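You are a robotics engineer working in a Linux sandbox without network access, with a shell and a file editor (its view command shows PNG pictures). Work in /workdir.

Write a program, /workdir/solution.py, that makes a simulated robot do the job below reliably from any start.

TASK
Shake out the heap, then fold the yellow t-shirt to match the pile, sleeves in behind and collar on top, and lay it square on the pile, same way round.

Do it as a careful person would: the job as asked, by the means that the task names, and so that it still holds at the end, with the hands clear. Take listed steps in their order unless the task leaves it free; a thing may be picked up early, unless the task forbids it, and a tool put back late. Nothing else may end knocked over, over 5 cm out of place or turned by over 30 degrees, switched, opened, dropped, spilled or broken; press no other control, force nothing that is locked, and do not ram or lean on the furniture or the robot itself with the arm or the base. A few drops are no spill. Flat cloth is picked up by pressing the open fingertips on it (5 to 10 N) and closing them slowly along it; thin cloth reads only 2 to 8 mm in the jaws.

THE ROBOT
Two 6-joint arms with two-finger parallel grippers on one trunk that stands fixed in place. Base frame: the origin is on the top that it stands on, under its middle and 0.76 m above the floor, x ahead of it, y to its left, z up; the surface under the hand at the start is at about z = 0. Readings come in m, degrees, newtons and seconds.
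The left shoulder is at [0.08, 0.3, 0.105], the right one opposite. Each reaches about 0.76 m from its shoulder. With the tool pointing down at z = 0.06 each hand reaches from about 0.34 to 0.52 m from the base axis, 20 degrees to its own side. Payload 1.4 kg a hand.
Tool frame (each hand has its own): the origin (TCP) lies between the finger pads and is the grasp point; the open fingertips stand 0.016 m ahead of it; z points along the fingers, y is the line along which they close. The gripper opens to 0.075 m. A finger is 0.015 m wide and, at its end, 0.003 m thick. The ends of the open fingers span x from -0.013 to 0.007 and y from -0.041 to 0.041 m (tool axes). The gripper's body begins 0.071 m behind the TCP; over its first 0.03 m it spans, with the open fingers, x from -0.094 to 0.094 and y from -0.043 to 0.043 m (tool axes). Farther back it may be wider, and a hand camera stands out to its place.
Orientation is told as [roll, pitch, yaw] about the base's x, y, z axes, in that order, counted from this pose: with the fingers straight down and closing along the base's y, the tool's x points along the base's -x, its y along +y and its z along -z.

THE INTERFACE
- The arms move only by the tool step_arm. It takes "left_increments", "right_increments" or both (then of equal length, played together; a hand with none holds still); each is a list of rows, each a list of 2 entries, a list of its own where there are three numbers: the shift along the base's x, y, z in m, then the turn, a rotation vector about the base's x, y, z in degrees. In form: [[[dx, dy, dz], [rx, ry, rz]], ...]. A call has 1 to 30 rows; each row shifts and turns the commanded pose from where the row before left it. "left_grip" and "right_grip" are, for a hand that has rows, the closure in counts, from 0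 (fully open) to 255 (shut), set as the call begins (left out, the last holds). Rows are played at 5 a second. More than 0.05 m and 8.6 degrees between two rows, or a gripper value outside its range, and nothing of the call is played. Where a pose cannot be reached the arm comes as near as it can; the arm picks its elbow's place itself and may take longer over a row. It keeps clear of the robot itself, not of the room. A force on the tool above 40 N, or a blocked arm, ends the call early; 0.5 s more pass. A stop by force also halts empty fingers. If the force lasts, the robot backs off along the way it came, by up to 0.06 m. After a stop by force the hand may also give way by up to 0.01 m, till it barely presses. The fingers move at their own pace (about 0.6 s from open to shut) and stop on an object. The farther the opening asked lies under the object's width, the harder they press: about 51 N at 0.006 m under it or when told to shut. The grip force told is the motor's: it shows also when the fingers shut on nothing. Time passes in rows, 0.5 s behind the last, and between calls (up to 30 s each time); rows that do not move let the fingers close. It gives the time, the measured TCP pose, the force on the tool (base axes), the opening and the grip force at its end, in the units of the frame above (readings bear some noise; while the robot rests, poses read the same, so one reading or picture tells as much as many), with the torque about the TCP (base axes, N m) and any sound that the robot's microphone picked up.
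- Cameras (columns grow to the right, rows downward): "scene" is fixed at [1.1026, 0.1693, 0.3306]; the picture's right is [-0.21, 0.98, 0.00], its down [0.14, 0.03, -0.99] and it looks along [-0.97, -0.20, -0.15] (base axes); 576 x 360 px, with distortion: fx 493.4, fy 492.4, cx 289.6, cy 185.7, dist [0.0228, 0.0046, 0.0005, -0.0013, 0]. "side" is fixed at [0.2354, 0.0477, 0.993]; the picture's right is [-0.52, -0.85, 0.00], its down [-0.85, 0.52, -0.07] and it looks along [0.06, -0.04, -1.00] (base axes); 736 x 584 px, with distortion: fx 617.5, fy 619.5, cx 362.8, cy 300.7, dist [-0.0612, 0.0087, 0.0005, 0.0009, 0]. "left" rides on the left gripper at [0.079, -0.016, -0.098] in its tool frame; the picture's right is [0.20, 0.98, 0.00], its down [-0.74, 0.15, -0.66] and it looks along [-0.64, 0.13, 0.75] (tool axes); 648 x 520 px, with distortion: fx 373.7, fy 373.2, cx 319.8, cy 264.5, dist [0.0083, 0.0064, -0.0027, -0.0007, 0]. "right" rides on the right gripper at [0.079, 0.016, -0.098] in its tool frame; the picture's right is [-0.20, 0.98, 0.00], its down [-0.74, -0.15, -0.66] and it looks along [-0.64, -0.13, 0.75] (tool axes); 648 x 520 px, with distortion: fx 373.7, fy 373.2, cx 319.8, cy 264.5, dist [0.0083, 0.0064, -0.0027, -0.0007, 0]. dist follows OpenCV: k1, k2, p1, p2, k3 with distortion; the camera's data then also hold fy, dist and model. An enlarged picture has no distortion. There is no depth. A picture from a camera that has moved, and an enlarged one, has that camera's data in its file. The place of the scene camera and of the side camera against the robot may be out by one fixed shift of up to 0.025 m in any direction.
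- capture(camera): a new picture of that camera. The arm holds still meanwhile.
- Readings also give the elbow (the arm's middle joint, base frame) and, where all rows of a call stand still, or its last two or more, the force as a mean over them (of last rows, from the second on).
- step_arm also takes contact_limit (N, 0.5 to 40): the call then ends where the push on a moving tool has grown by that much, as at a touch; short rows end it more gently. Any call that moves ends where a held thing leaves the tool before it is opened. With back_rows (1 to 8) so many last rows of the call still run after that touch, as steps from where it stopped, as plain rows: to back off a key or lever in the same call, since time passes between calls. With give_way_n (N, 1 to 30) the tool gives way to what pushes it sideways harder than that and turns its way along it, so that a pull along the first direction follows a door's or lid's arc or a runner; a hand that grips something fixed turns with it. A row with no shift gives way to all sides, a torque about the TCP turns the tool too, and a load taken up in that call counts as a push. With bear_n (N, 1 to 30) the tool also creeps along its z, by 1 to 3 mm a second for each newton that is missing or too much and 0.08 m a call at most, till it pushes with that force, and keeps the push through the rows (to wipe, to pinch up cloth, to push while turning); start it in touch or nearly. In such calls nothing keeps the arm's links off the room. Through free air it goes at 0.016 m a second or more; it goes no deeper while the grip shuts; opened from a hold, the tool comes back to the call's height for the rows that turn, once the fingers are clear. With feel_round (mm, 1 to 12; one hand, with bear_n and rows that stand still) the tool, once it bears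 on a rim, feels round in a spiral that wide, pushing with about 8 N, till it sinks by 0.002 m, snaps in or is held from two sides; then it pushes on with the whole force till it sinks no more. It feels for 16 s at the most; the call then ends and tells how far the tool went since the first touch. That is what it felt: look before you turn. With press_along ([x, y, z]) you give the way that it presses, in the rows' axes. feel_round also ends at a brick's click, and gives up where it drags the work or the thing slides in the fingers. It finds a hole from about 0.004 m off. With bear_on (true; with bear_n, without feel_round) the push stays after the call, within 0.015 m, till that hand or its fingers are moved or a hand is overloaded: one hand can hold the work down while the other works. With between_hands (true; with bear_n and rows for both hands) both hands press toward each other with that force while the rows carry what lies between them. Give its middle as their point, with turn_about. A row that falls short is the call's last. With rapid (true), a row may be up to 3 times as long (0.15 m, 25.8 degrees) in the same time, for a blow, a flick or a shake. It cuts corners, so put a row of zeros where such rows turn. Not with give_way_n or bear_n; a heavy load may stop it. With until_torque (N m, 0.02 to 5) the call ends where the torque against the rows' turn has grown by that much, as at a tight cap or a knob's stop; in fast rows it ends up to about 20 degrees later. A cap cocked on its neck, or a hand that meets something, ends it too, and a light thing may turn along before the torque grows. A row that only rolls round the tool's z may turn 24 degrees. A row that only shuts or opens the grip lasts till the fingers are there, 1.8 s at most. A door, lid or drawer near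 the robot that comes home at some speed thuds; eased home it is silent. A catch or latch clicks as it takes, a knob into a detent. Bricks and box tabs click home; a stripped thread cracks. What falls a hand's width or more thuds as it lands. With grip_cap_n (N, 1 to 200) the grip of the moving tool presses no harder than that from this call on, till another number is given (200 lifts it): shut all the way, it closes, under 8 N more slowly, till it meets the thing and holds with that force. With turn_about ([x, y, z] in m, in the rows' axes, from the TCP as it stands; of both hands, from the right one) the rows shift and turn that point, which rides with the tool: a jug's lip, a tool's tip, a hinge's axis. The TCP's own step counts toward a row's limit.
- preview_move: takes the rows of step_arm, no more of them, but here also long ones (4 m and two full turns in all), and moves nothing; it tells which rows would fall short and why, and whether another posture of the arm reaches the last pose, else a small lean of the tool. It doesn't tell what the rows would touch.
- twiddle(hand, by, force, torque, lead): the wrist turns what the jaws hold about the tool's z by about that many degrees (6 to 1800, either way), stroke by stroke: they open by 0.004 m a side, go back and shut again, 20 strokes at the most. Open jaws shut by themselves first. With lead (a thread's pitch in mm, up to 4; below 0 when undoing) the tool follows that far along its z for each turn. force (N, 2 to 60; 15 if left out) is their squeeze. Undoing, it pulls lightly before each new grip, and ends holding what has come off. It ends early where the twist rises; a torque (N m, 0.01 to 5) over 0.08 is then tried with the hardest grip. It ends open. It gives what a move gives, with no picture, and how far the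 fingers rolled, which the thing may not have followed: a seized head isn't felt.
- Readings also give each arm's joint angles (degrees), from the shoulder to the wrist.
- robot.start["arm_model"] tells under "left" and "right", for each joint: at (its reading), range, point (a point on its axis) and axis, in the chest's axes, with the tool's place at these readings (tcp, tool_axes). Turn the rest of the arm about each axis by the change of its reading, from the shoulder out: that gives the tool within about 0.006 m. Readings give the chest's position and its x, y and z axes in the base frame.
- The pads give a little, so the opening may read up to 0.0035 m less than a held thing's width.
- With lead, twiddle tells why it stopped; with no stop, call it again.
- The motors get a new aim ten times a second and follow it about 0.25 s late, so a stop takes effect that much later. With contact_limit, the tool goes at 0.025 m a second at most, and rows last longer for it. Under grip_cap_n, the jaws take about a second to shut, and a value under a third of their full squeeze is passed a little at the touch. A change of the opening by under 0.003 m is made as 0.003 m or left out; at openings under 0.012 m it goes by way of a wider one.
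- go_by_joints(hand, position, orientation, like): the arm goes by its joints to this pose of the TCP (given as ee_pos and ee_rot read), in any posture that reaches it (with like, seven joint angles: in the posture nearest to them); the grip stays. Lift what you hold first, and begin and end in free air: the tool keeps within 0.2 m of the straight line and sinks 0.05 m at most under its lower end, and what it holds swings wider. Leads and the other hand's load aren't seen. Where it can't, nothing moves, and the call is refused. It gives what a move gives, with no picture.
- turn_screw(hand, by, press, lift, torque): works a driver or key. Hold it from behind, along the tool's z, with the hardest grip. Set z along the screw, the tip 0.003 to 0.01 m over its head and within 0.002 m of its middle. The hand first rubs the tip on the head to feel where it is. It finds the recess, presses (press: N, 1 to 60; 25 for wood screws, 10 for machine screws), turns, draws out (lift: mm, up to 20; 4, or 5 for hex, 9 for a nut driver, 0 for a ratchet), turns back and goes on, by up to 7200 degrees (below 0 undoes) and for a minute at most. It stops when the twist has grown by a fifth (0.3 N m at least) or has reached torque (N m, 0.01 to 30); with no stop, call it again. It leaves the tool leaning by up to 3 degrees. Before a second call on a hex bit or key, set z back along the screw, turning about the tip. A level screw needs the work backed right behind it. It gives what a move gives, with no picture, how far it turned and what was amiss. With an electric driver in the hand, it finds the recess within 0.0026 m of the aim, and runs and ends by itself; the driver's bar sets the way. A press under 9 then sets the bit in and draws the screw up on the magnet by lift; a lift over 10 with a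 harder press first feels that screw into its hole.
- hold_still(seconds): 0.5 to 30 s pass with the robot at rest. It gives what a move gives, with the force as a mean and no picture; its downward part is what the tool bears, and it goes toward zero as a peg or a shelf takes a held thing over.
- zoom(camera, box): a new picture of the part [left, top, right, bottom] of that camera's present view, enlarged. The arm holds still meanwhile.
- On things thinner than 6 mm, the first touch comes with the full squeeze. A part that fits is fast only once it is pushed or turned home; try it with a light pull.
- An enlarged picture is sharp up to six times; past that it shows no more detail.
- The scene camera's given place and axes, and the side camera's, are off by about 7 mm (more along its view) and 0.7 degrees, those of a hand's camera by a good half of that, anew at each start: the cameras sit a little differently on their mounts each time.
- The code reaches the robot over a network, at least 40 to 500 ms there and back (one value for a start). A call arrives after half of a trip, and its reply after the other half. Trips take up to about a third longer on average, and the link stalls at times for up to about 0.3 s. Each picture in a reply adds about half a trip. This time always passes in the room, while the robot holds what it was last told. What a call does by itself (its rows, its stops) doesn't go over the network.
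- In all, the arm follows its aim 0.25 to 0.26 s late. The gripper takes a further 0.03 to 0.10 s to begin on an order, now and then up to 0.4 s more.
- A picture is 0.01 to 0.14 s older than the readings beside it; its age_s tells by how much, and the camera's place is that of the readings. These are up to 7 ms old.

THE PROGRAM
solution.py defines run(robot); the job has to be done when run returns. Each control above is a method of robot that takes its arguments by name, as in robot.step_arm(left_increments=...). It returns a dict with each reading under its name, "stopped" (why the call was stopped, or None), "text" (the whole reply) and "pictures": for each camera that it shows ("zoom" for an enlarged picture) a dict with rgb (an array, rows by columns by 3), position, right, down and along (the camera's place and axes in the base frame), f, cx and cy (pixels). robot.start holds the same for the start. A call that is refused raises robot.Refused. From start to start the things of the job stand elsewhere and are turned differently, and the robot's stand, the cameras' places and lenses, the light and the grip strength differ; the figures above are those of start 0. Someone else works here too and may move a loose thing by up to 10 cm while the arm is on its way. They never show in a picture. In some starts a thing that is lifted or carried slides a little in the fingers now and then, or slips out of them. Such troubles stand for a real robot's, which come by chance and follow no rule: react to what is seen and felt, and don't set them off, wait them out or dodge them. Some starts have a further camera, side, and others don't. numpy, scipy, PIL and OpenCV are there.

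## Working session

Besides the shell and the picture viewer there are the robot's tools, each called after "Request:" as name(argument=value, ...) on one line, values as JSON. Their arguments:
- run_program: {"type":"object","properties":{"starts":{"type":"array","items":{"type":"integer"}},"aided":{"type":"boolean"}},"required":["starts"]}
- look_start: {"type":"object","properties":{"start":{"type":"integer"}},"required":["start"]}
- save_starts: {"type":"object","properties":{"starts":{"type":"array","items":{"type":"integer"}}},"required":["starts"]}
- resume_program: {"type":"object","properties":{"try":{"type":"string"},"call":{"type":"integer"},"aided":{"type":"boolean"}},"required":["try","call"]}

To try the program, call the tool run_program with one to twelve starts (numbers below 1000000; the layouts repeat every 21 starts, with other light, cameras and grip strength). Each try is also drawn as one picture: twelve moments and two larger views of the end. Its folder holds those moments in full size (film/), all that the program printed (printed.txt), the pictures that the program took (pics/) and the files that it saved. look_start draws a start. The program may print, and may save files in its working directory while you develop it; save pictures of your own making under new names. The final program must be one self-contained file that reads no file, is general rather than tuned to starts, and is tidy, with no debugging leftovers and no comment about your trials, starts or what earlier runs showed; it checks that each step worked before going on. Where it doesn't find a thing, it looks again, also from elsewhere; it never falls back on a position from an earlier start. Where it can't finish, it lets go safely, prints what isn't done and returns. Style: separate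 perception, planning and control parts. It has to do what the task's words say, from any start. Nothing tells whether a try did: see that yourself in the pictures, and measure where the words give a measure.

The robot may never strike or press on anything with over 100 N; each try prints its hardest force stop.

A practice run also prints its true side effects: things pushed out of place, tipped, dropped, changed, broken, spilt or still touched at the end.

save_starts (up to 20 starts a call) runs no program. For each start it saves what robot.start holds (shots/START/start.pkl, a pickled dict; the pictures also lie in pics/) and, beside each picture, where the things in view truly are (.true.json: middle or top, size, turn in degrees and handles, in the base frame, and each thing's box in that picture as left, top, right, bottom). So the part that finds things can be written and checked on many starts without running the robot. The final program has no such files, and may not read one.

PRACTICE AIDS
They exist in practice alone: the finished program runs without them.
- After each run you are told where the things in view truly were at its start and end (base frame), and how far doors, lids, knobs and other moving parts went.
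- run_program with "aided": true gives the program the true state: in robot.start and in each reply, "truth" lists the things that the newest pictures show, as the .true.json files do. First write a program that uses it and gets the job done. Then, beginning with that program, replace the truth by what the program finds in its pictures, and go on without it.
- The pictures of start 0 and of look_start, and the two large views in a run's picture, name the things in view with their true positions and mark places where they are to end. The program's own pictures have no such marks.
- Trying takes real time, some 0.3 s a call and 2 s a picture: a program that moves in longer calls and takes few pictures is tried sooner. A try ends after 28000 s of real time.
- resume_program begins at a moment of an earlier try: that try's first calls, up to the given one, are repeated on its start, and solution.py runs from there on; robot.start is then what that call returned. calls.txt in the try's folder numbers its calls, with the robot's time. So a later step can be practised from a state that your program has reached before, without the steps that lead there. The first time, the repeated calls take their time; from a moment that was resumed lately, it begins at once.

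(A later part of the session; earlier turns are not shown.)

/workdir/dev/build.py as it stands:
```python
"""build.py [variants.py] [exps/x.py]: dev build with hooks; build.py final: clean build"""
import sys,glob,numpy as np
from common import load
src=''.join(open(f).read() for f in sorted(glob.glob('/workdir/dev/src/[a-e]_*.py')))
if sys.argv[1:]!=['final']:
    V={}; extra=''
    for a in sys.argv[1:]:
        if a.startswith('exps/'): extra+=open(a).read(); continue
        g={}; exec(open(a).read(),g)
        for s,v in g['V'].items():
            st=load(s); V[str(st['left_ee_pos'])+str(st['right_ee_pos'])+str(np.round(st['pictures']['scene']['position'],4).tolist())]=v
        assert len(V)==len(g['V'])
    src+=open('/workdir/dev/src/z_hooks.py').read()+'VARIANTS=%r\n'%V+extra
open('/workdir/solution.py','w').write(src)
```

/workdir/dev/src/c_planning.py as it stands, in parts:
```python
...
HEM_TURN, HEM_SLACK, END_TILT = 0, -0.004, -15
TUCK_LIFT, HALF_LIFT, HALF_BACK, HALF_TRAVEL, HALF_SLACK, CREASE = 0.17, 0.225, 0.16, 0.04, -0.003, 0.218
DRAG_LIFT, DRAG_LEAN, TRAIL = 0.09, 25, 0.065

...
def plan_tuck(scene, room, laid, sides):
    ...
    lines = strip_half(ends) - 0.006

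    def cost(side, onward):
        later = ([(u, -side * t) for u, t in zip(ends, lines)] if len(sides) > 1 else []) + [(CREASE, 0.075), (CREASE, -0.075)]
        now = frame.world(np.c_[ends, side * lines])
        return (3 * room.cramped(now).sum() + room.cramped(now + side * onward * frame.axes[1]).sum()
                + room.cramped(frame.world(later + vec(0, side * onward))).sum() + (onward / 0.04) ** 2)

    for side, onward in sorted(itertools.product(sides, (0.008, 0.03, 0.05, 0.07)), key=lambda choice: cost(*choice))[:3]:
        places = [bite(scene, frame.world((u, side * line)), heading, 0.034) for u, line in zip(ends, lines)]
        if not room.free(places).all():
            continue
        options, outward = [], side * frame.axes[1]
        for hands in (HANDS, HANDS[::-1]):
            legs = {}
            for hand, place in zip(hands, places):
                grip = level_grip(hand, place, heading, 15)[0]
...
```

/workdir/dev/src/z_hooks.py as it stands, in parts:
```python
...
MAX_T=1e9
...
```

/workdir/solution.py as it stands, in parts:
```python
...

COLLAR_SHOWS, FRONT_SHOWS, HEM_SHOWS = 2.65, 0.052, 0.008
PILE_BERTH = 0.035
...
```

View /workdir/dev/out/m.png

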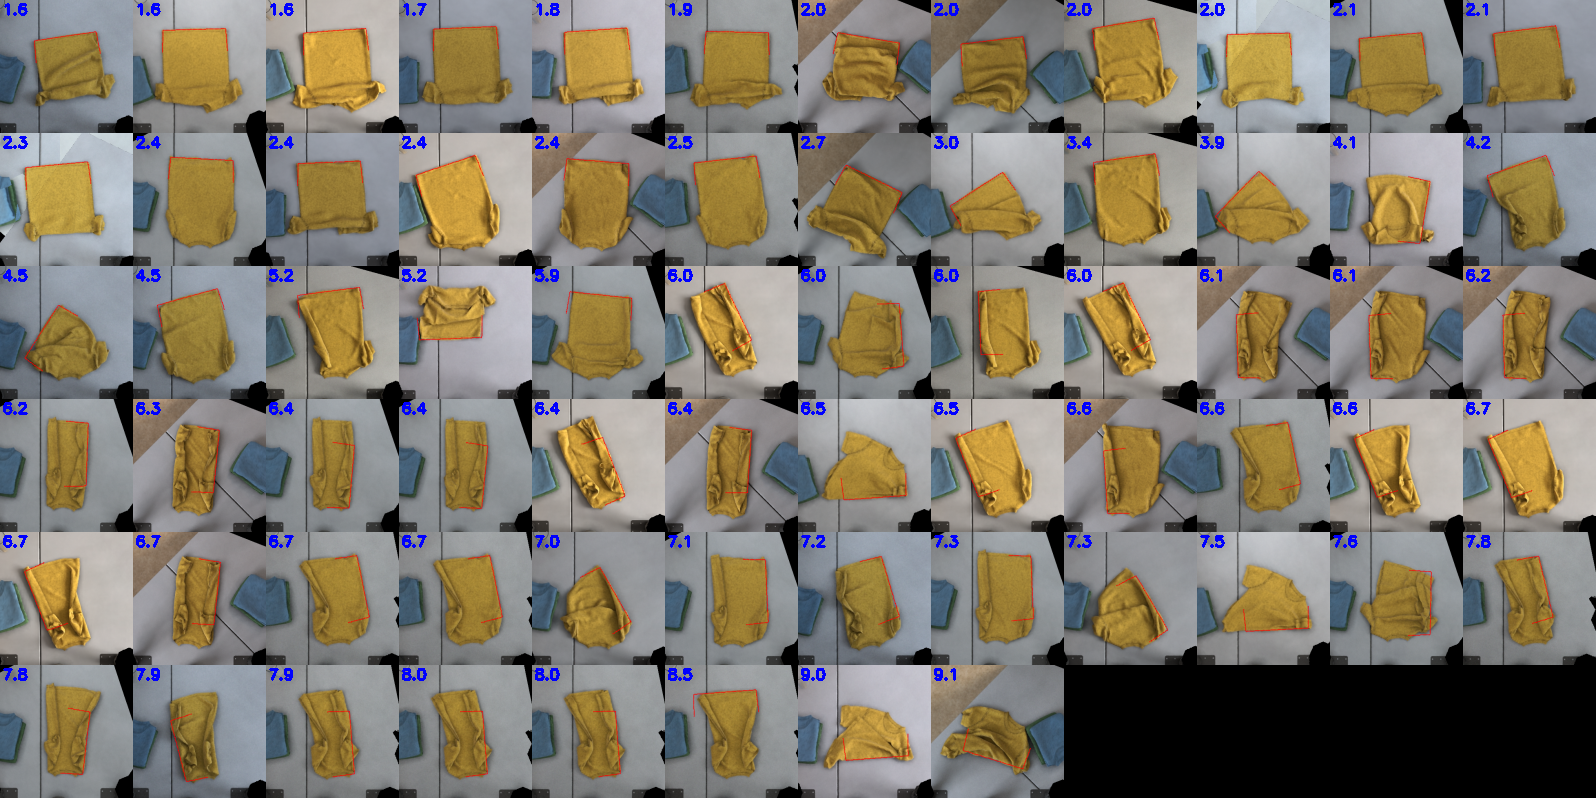

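```bash
cd /workdir/dev; sed -i 's/HEM_SHOWS = 2.65, 0.052, 0.008/HEM_SHOWS = 2.65, 0.052, 0.0055/' src/b_perception.py; grep -n "HEM_SHOWS =" src/*.py; grep -vE "^\[" ../runs/fk_start20/log.txt | cut -c1-230 | tail -22
```

```text
src/b_perception.py:21:COLLAR_SHOWS, FRONT_SHOWS, HEM_SHOWS = 2.65, 0.052, 0.0055
    offset_seen [[0.002,-0.004],0.0008]
    offset_seen [[0.002,-0.002],0.0011]
    LOOK 43 views 1 area 0.1336 centre [0.345, -0.014] shift [0.006, -0.004] None
    find_collar [([0.558,-0.08],165.4),3.2255,0.1318]
    find_laid [([0.558,-0.08],165.1),0.4331,[],{1: 0.0859,-1: 0.1042},{1: -0.0173,-1: -0.0697},0.9882]
    suited (['left','right'],4.0161)
    suited (['right','left'],0.7906)
    MOVE tuck   cpu 4.8 {'r': [[0.54,0.01,0.0,-14.64,41.28,0.09],[0.54,0.02,0.01,-11.11,28.16,12.99]],'l': [[0.19,0.1,0.0,-14.68,2.3,-0.07],[0.19,0.11,0.01,-14.89,0.01,-20.01]]}
    offset_seen [[0.002,0.0],0.0007]
    offset_seen [[0.002,0.0],0.0007]
    LOOK 54 views 1 area 0.1003 centre [0.335, -0.046] shift [0.008, -0.004] None
    find_collar [([0.558,-0.072],165.3),4.2061,0.1337]
    find_laid [([0.551,-0.13],166.9),0.437,[1],{1: 0.0323,-1: 0.0752},{1: 0.0379,-1: -0.0576},0.9858]
    suited (['left','right'],2.8808)
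    suited (['right','left'],3.6936)
    MOVE tuck   cpu 3.7 {'l': [[0.53,-0.04,0.0,-16.13,39.53,-0.08],[0.54,0.03,0.01,3.89,27.2,-33.49]],'r': [[0.17,0.04,0.0,-16.21,-5.27,0.17],[0.19,0.11,0.01,-8.47,20.43,22.33]]}
    offset_seen [[-0.006,0.0],0.0012]
    offset_seen [[0.0,-0.002],0.0008]
    LOOK 65 views 1 area 0.0794 centre [0.344, -0.02] shift [0.006, -0.004] None
    find_collar [([0.558,-0.024],174.4),2.2531,0.0]
Not done: the t-shirt does not lie neatly on the pile
END {}
```

```bash
cd /workdir/dev; sed -i 's/(0.008, 0.03, 0.05, 0.07)/(TUCK_ONWARD, 0.045, 0.07)/; s/^DRAG_LIFT, DRAG_LEAN, TRAIL/TUCK_ONWARD = 0.025\nDRAG_LIFT, DRAG_LEAN, TRAIL/; s/0.17, 0.225, 0.16, 0.04, -0.003, 0.218/0.17, 0.225, 0.16, 0.08, -0.003, 0.218/' src/c_planning.py
cat > v.py <<'EOF'
V={}
for i,s in enumerate([2,4,5,6,10,19,0,7,11,13,17,18]):
    V[s]=dict(MAX_T=230,HEM_TURN=[0,45,80][i%3])
    if i%2: V[s].update(HALF_LIFT=0.18,HALF_BACK=0.18,HALF_TRAVEL=0.12)
    if (i//2)%2: V[s].update(TUCK_LIFT=0.14,TUCK_ONWARD=0.012)
EOF
python3 build.py v.py; python3 fake3.py 4,5,7,11 | cut -c1-250
```

```text
4 t=141 draw shake ([0.14, 0.0], 0) hem ([0.6, -0.02], 177) tuck tuck halve drag([0.05, -0.07], 27, [-0.002, -0.0], 1) []
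5 t=157 draw shake ([0.14, 0.0], 0) hem ([0.61, 0.0], -180) tuck tuck halve drag([0.05, -0.07], 26, [-0.008, 0.005], 6) drag([0.18, 0.05], -7, [-0.001, 0.005], -2) []
       (7, 1, 'r row 10 [ 0.53 -0.08  0.2 ] margin 28 jump 24 crowd 0')
7 t=162 draw shake ([0.09, 0.02], -15) hem ([0.56, -0.09], 165) tuck tuck halve drag([0.05, -0.07], -134, [0.006, -0.007], -7) drag([0.06, 0.06], 6, [-0.003, -0.003], -1) []
       (7, 1, 'l row 9 [ 0.53 -0.    0.16] margin 31 jump 25 crowd 0')
11 t=104 draw shake ([0.11, 0.0], -15) hem ([0.57, -0.08], 165) tuck tuck ['Not done: the t-shirt does not lie neatly on the pile']
```

Request:
run_program(starts=[2,4,5,6,10,19,0,7,11,13,17,18], aided=true)

```text
start 2: the program ran to its end; ended at 174 s after 86 calls; force stops 0; side effects: none; picture: runs/021_start2/film.png
truly, at the start (base frame, m): yellow t-shirt middle [0.205, 0.066, 0.033], its own corners (two of the hem, then the upper outer ends) [[0.131, 0.049, 0.002], [0.182, 0.064, 0.001], [0.257, -0.027, 0.001], [0.139, 0.129, 0.001]], the middle of its top edge [0.284, 0.045, 0.003], 19% lying open; folded blue t-shirt middle [0.339, 0.272, 0.031], turned -100.0 degrees; folded green t-shirt middle [0.336, 0.259, 0.01], turned -102.0 degrees; glass middle [0.635, 0.228, 0.045], turned -174.0 degrees; water carafe middle [0.66, 0.378, 0.105], turned 180.0 degrees; orange middle [0.57, 0.563, 0.038], turned -177.0 degrees; fruit bowl middle [0.605, 0.553, 0.036], turned -180.0 degrees; apple middle [0.642, 0.554, 0.037], turned -179.0 degrees
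truly, at the end (base frame, m): yellow t-shirt middle [0.344, 0.025, 0.01], its own corners (two of the hem, then the upper outer ends) [[0.181, 0.145, 0.015], [0.142, -0.043, 0.008], [0.472, -0.061, 0.003], [0.429, 0.168, 0.001]], the middle of its top edge [0.517, -0.027, 0.012], 59% lying open; folded blue t-shirt middle [0.339, 0.272, 0.031], turned -100.0 degrees; folded green t-shirt middle [0.336, 0.259, 0.01], turned -102.0 degrees; water carafe middle [0.66, 0.378, 0.105], turned 180.0 degrees; glass middle [0.635, 0.228, 0.045], turned -174.0 degrees

start 4: the program ran to its end; ended at 231 s after 118 calls; force stops 0; side effects: none; picture: runs/021_start4/film.png
truly, at the start (base frame, m): yellow t-shirt middle [0.204, 0.036, 0.033], its own corners (two of the hem, then the upper outer ends) [[0.127, 0.039, 0.002], [0.181, 0.04, 0.001], [0.229, -0.067, 0.001], [0.157, 0.115, 0.001]], the middle of its top edge [0.274, -0.005, 0.003], 19% lying open; folded blue t-shirt middle [0.324, 0.264, 0.031], turned -67.0 degrees; folded green t-shirt middle [0.326, 0.256, 0.01], turned -70.0 degrees; glass middle [0.616, 0.263, 0.045], turned -170.0 degrees; water carafe middle [0.66, 0.378, 0.105], turned 180.0 degrees; orange middle [0.57, 0.563, 0.038], turned -177.0 degrees; fruit bowl middle [0.605, 0.553, 0.036], turned -180.0 degrees; apple middle [0.642, 0.554, 0.037], turned -179.0 degrees
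truly, at the end (base frame, m): yellow t-shirt middle [0.291, -0.059, 0.008], its own corners (two of the hem, then the upper outer ends) [[0.191, 0.15, 0.026], [0.268, -0.098, 0.012], [0.3, -0.181, 0.01], [0.489, 0.073, 0.01]], the middle of its top edge [0.425, -0.173, 0.003], 66% lying open; folded blue t-shirt middle [0.325, 0.266, 0.031], turned -68.0 degrees; folded green t-shirt middle [0.326, 0.257, 0.01], turned -70.0 degrees; glass middle [0.616, 0.263, 0.045], turned -170.0 degrees; water carafe middle [0.66, 0.378, 0.105], turned 180.0 degrees

start 5: the program ran to its end; ended at 183 s after 84 calls; force stops 0; side effects: none; picture: runs/021_start5/film.png
truly, at the start (base frame, m): yellow t-shirt middle [0.229, 0.043, 0.033], its own corners (two of the hem, then the upper outer ends) [[0.153, 0.037, 0.002], [0.206, 0.045, 0.001], [0.267, -0.055, 0.001], [0.172, 0.115, 0.001]], the middle of its top edge [0.304, 0.012, 0.003], 18% lying open; folded blue t-shirt middle [0.299, 0.301, 0.031], turned -70.0 degrees; folded green t-shirt middle [0.301, 0.296, 0.01], turned -73.0 degrees; water carafe middle [0.66, 0.378, 0.105], turned 180.0 degrees; glass middle [0.657, 0.221, 0.045], turned -178.0 degrees; orange middle [0.57, 0.563, 0.038], turned -177.0 degrees; fruit bowl middle [0.605, 0.553, 0.036], turned -180.0 degrees; apple middle [0.642, 0.554, 0.037], turned -179.0 degrees
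truly, at the end (base frame, m): yellow t-shirt middle [0.358, 0.009, 0.014], its own corners (two of the hem, then the upper outer ends) [[0.173, 0.1, 0.024], [0.208, -0.081, 0.002], [0.422, -0.003, 0.036], [0.505, 0.158, 0.009]], the middle of its top edge [0.523, -0.078, 0.012], 51% lying open; folded blue t-shirt middle [0.299, 0.301, 0.031], turned -70.0 degrees; folded green t-shirt middle [0.301, 0.296, 0.01], turned -73.0 degrees; water carafe middle [0.66, 0.378, 0.105], turned 180.0 degrees; glass middle [0.657, 0.221, 0.045], turned -178.0 degrees

start 6: the program ran to its end; ended at 149 s after 72 calls; force stops 0; side effects: child tee is still touched; picture: runs/021_start6/film.png
truly, at the start (base frame, m): yellow t-shirt middle [0.198, 0.059, 0.033], its own corners (two of the hem, then the upper outer ends) [[0.131, 0.022, 0.002], [0.176, 0.05, 0.001], [0.273, -0.016, 0.001], [0.117, 0.102, 0.001]], the middle of its top edge [0.279, 0.061, 0.003], 19% lying open; folded blue t-shirt middle [0.307, 0.287, 0.031], turned -88.0 degrees; folded green t-shirt middle [0.307, 0.279, 0.01], turned -90.0 degrees; glass middle [0.631, 0.273, 0.045], turned 171.0 degrees; water carafe middle [0.66, 0.378, 0.105], turned 180.0 degrees; orange middle [0.57, 0.563, 0.038], turned -177.0 degrees; fruit bowl middle [0.605, 0.553, 0.036], turned -180.0 degrees
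truly, at the end (base frame, m): yellow t-shirt middle [0.337, 0.002, 0.309], its own corners (two of the hem, then the upper outer ends) [[0.333, -0.157, 0.214], [0.336, -0.224, 0.318], [0.336, 0.057, 0.254], [0.319, 0.064, 0.177]], the middle of its top edge [0.342, 0.24, 0.338], 20% lying open; folded blue t-shirt middle [0.307, 0.287, 0.031], turned -88.0 degrees; folded green t-shirt middle [0.307, 0.279, 0.01], turned -90.0 degrees; glass middle [0.631, 0.273, 0.045], turned 171.0 degrees; water carafe middle [0.66, 0.378, 0.105], turned 180.0 degrees

start 10: the program ran to its end; ended at 234 s after 112 calls; force stops 0; side effects: none; picture: runs/021_start10/film.png
truly, at the start (base frame, m): yellow t-shirt middle [0.165, 0.072, 0.033], its own corners (two of the hem, then the upper outer ends) [[0.093, 0.046, 0.002], [0.142, 0.067, 0.001], [0.228, -0.013, 0.001], [0.091, 0.127, 0.001]], the middle of its top edge [0.246, 0.062, 0.003], 19% lying open; folded blue t-shirt middle [0.356, 0.271, 0.031], turned -80.0 degrees; folded green t-shirt middle [0.359, 0.269, 0.01], turned -83.0 degrees; water carafe middle [0.66, 0.378, 0.105], turned 180.0 degrees; glass middle [0.665, 0.228, 0.045], turned 174.0 degrees; orange middle [0.569, 0.566, 0.038], turned -178.0 degrees; fruit bowl middle [0.604, 0.556, 0.036], turned 179.0 degrees; apple middle [0.641, 0.557, 0.037], turned 180.0 degrees
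truly, at the end (base frame, m): yellow t-shirt middle [0.34, -0.006, 0.009], its own corners (two of the hem, then the upper outer ends) [[0.193, 0.121, 0.011], [0.148, -0.058, 0.001], [0.459, -0.02, 0.003], [0.426, 0.127, 0.001]], the middle of its top edge [0.52, -0.06, 0.005], 63% lying open; folded blue t-shirt middle [0.356, 0.271, 0.031], turned -80.0 degrees; folded green t-shirt middle [0.359, 0.269, 0.01], turned -83.0 degrees; water carafe middle [0.66, 0.378, 0.105], turned 180.0 degrees; glass middle [0.665, 0.228, 0.045], turned 174.0 degrees

start 19: the program ran to its end; ended at 146 s after 67 calls; force stops 0; side effects: none; picture: runs/021_start19/film.png
truly, at the start (base frame, m): yellow t-shirt middle [0.228, 0.044, 0.033], its own corners (two of the hem, then the upper outer ends) [[0.153, 0.031, 0.002], [0.205, 0.043, 0.001], [0.275, -0.051, 0.001], [0.166, 0.111, 0.001]], the middle of its top edge [0.306, 0.019, 0.003], 19% lying open; folded blue t-shirt middle [0.338, 0.268, 0.031], turned -95.0 degrees; folded green t-shirt middle [0.336, 0.255, 0.01], turned -97.0 degrees; glass middle [0.609, 0.256, 0.045], turned 162.0 degrees; water carafe middle [0.66, 0.378, 0.105], turned 180.0 degrees; orange middle [0.57, 0.563, 0.038], turned -177.0 degrees; fruit bowl middle [0.605, 0.553, 0.036], turned -180.0 degrees; apple middle [0.642, 0.554, 0.037], turned -179.0 degrees
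truly, at the end (base frame, m): yellow t-shirt middle [0.292, -0.057, 0.011], its own corners (two of the hem, then the upper outer ends) [[0.365, 0.151, 0.002], [0.231, 0.139, 0.018], [0.355, -0.097, 0.002], [0.431, -0.179, 0.004]], the middle of its top edge [0.256, -0.25, 0.002], 48% lying open; folded blue t-shirt middle [0.338, 0.268, 0.031], turned -95.0 degrees; folded green t-shirt middle [0.336, 0.255, 0.01], turned -97.0 degrees; glass middle [0.609, 0.256, 0.045], turned 162.0 degrees; water carafe middle [0.66, 0.378, 0.105], turned 180.0 degrees

start 0: the program ran to its end; ended at 222 s after 95 calls; force stops 0; side effects: none; picture: runs/021_start0/film.png
truly, at the start (base frame, m): yellow t-shirt middle [0.313, 0.003, 0.033], its own corners (two of the hem, then the upper outer ends) [[0.352, 0.069, 0.002], [0.328, 0.021, 0.001], [0.21, 0.028, 0.001], [0.405, 0.008, 0.001]], the middle of its top edge [0.245, -0.041, 0.003], 19% lying open; folded blue t-shirt middle [0.313, -0.337, 0.031], turned 136.0 degrees; folded green t-shirt middle [0.307, -0.33, 0.01], turned 133.0 degrees; orange middle [0.349, -0.659, 0.038], turned 48.0 degrees; glass middle [0.074, -0.478, 0.045], turned 34.0 degrees; water carafe middle [0.154, -0.593, 0.105], turned 45.0 degrees; fruit bowl middle [0.317, -0.677, 0.036], turned 45.0 degrees; apple middle [0.291, -0.704, 0.037], turned 46.0 degrees
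truly, at the end (base frame, m): yellow t-shirt middle [0.253, -0.002, 0.006], its own corners (two of the hem, then the upper outer ends) [[0.481, 0.136, 0.0], [0.431, -0.181, 0.01], [0.083, -0.11, 0.006], [0.256, 0.197, 0.012]], the middle of its top edge [0.208, -0.042, 0.012], 71% lying open; folded blue t-shirt middle [0.313, -0.337, 0.031], turned 136.0 degrees; folded green t-shirt middle [0.307, -0.33, 0.01], turned 133.0 degrees; water carafe middle [0.154, -0.593, 0.105], turned 45.0 degrees

start 7: the program ran to its end; ended at 231 s after 107 calls; force stops 0; side effects: none; picture: runs/021_start7/film.png
truly, at the start (base frame, m): yellow t-shirt middle [0.203, -0.036, 0.033], its own corners (two of the hem, then the upper outer ends) [[0.256, 0.018, 0.002], [0.221, -0.022, 0.001], [0.109, 0.015, 0.001], [0.292, -0.054, 0.001]], the middle of its top edge [0.125, -0.06, 0.003], 19% lying open; folded blue t-shirt middle [0.342, -0.329, 0.031], turned 128.0 degrees; folded green t-shirt middle [0.333, -0.317, 0.01], turned 125.0 degrees; orange middle [0.349, -0.659, 0.038], turned 48.0 degrees; water carafe middle [0.154, -0.593, 0.105], turned 45.0 degrees; glass middle [0.074, -0.514, 0.045], turned 32.0 degrees; fruit bowl middle [0.317, -0.677, 0.036], turned 45.0 degrees; apple middle [0.291, -0.704, 0.037], turned 46.0 degrees
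truly, at the end (base frame, m): yellow t-shirt middle [0.341, -0.03, 0.012], its own corners (two of the hem, then the upper outer ends) [[0.18, 0.079, 0.002], [0.183, -0.017, 0.022], [0.377, -0.179, 0.024], [0.442, -0.084, 0.01]], the middle of its top edge [0.542, -0.035, 0.013], 47% lying open; folded blue t-shirt middle [0.342, -0.329, 0.031], turned 128.0 degrees; folded green t-shirt middle [0.333, -0.317, 0.01], turned 125.0 degrees; water carafe middle [0.154, -0.593, 0.105], turned 45.0 degrees

start 11: the program ran to its end; ended at 245 s after 101 calls; force stops 0; side effects: none; picture: runs/021_start11/film.png
truly, at the start (base frame, m): yellow t-shirt middle [0.292, 0.046, 0.033], its own corners (two of the hem, then the upper outer ends) [[0.321, 0.117, 0.002], [0.303, 0.066, 0.001], [0.186, 0.058, 0.001], [0.382, 0.063, 0.001]], the middle of its top edge [0.229, -0.006, 0.003], 19% lying open; folded blue t-shirt middle [0.325, -0.281, 0.031], turned 149.0 degrees; folded green t-shirt middle [0.322, -0.281, 0.01], turned 146.0 degrees; orange middle [0.349, -0.659, 0.038], turned 48.0 degrees; water carafe middle [0.154, -0.593, 0.105], turned 45.0 degrees; fruit bowl middle [0.317, -0.677, 0.036], turned 45.0 degrees; glass middle [0.058, -0.492, 0.045], turned 71.0 degrees; apple middle [0.291, -0.704, 0.037], turned 46.0 degrees
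truly, at the end (base frame, m): yellow t-shirt middle [0.321, 0.059, 0.005], its own corners (two of the hem, then the upper outer ends) [[0.16, -0.103, 0.014], [0.358, -0.169, 0.032], [0.554, 0.059, -0.033], [0.273, 0.217, 0.011]], the middle of its top edge [0.391, 0.194, 0.01], 75% lying open; folded blue t-shirt middle [0.325, -0.281, 0.031], turned 149.0 degrees; folded green t-shirt middle [0.322, -0.281, 0.01], turned 146.0 degrees; water carafe middle [0.154, -0.593, 0.105], turned 45.0 degrees

start 13: the program ran to its end; ended at 258 s after 109 calls; force stops 0; side effects: none; picture: runs/021_start13/film.png
truly, at the start (base frame, m): yellow t-shirt middle [0.249, 0.01, 0.033], its own corners (two of the hem, then the upper outer ends) [[0.268, 0.084, 0.002], [0.257, 0.031, 0.001], [0.143, 0.006, 0.001], [0.335, 0.04, 0.001]], the middle of its top edge [0.194, -0.051, 0.003], 19% lying open; folded blue t-shirt middle [0.309, -0.342, 0.031], turned 131.0 degrees; folded green t-shirt middle [0.302, -0.332, 0.01], turned 129.0 degrees; orange middle [0.278, -0.659, 0.038], turned 48.0 degrees; glass middle [0.016, -0.448, 0.045], turned 72.0 degrees; fruit bowl middle [0.246, -0.677, 0.036], turned 45.0 degrees; water carafe middle [0.083, -0.593, 0.105], turned 45.0 degrees
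truly, at the end (base frame, m): yellow t-shirt middle [0.261, -0.058, 0.01], its own corners (two of the hem, then the upper outer ends) [[0.454, -0.223, 0.002], [0.455, -0.005, 0.013], [0.135, 0.077, 0.019], [0.148, -0.16, 0.001]], the middle of its top edge [0.105, 0.008, 0.002], 68% lying open; folded blue t-shirt middle [0.309, -0.342, 0.031], turned 131.0 degrees; folded green t-shirt middle [0.302, -0.332, 0.01], turned 129.0 degrees

start 17: the program ran to its end; ended at 236 s after 125 calls; force stops 0; side effects: none; picture: runs/021_start17/film.png
truly, at the start (base frame, m): yellow t-shirt middle [0.336, 0.003, 0.033], its own corners (two of the hem, then the upper outer ends) [[0.365, 0.073, 0.002], [0.347, 0.023, 0.001], [0.23, 0.013, 0.001], [0.426, 0.02, 0.001]], the middle of its top edge [0.274, -0.05, 0.003], 19% lying open; folded blue t-shirt middle [0.359, -0.322, 0.031], turned 149.0 degrees; folded green t-shirt middle [0.356, -0.322, 0.01], turned 146.0 degrees; glass middle [0.164, -0.49, 0.045], turned 48.0 degrees
truly, at the end (base frame, m): yellow t-shirt middle [0.403, -0.289, 0.046], its own corners (two of the hem, then the upper outer ends) [[0.214, -0.259, 0.002], [0.292, -0.3, 0.029], [0.443, -0.253, 0.026], [0.37, -0.202, 0.011]], the middle of its top edge [0.526, -0.273, 0.002], 30% lying open; folded blue t-shirt middle [0.378, -0.361, 0.031], turned 166.0 degrees; folded green t-shirt middle [0.358, -0.343, 0.01], turned 158.0 degrees; glass middle [0.164, -0.49, 0.045], turned 48.0 degrees

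start 18: the program ran to its end; ended at 256 s after 108 calls; force stops 0; side effects: none; picture: runs/021_start18/film.png
truly, at the start (base frame, m): yellow t-shirt middle [0.346, -0.015, 0.033], its own corners (two of the hem, then the upper outer ends) [[0.412, 0.024, 0.002], [0.367, -0.006, 0.001], [0.268, 0.057, 0.001], [0.429, -0.055, 0.001]], the middle of its top edge [0.265, -0.02, 0.003], 19% lying open; folded blue t-shirt middle [0.426, -0.307, 0.031], turned 126.0 degrees; folded green t-shirt middle [0.419, -0.295, 0.01], turned 123.0 degrees; glass middle [0.142, -0.511, 0.045], turned 28.0 degrees; water carafe middle [0.225, -0.593, 0.105], turned 45.0 degrees
truly, at the end (base frame, m): yellow t-shirt middle [0.304, -0.073, 0.01], its own corners (two of the hem, then the upper outer ends) [[0.182, -0.133, 0.001], [0.164, 0.112, 0.003], [0.492, 0.041, 0.001], [0.298, -0.157, 0.003]], the middle of its top edge [0.452, -0.181, 0.045], 62% lying open; folded blue t-shirt middle [0.426, -0.307, 0.031], turned 126.0 degrees; folded green t-shirt middle [0.419, -0.295, 0.01], turned 123.0 degrees; water carafe middle [0.225, -0.593, 0.105], turned 45.0 degrees; glass middle [0.142, -0.511, 0.045], turned 28.0 degrees
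```

```bash
cd /workdir/dev; ls; ls ../runs | tail -30; wc -l src/*.py
```

```text
base0.py
base1.py
base2.py
build.py
common.py
exp7.py
exps
fake.py
fake2.py
fake3.py
fg.py
fit0.py
fit1.py
fit2.py
fit3.py
kin0.py
layouts.py
look0.py
maps.py
out
plib.py
src
src_010
src_020
stages.py
story.py
t1.py
t10.py
t11.py
t12.py
t2.py
t3.py
t4.py
t5.py
t6.py
t7.py
t8.py
t9.py
tr0.py
v.py
v2.py
v3.py
021_start11
021_start13
021_start17
021_start18
021_start19
021_start2
021_start4
021_start5
021_start6
021_start7
fk_start0
fk_start1
fk_start10
fk_start11
fk_start12
fk_start13
fk_start14
fk_start15
fk_start16
fk_start17
fk_start18
fk_start2
fk_start20
fk_start3
fk_start4
fk_start5
fk_start6
fk_start7
fk_start8
fk_start9
  216 src/a_geometry.py
  550 src/b_perception.py
  380 src/c_planning.py
  202 src/d_control.py
  135 src/e_job.py
   85 src/z_hooks.py
 1568 total
```

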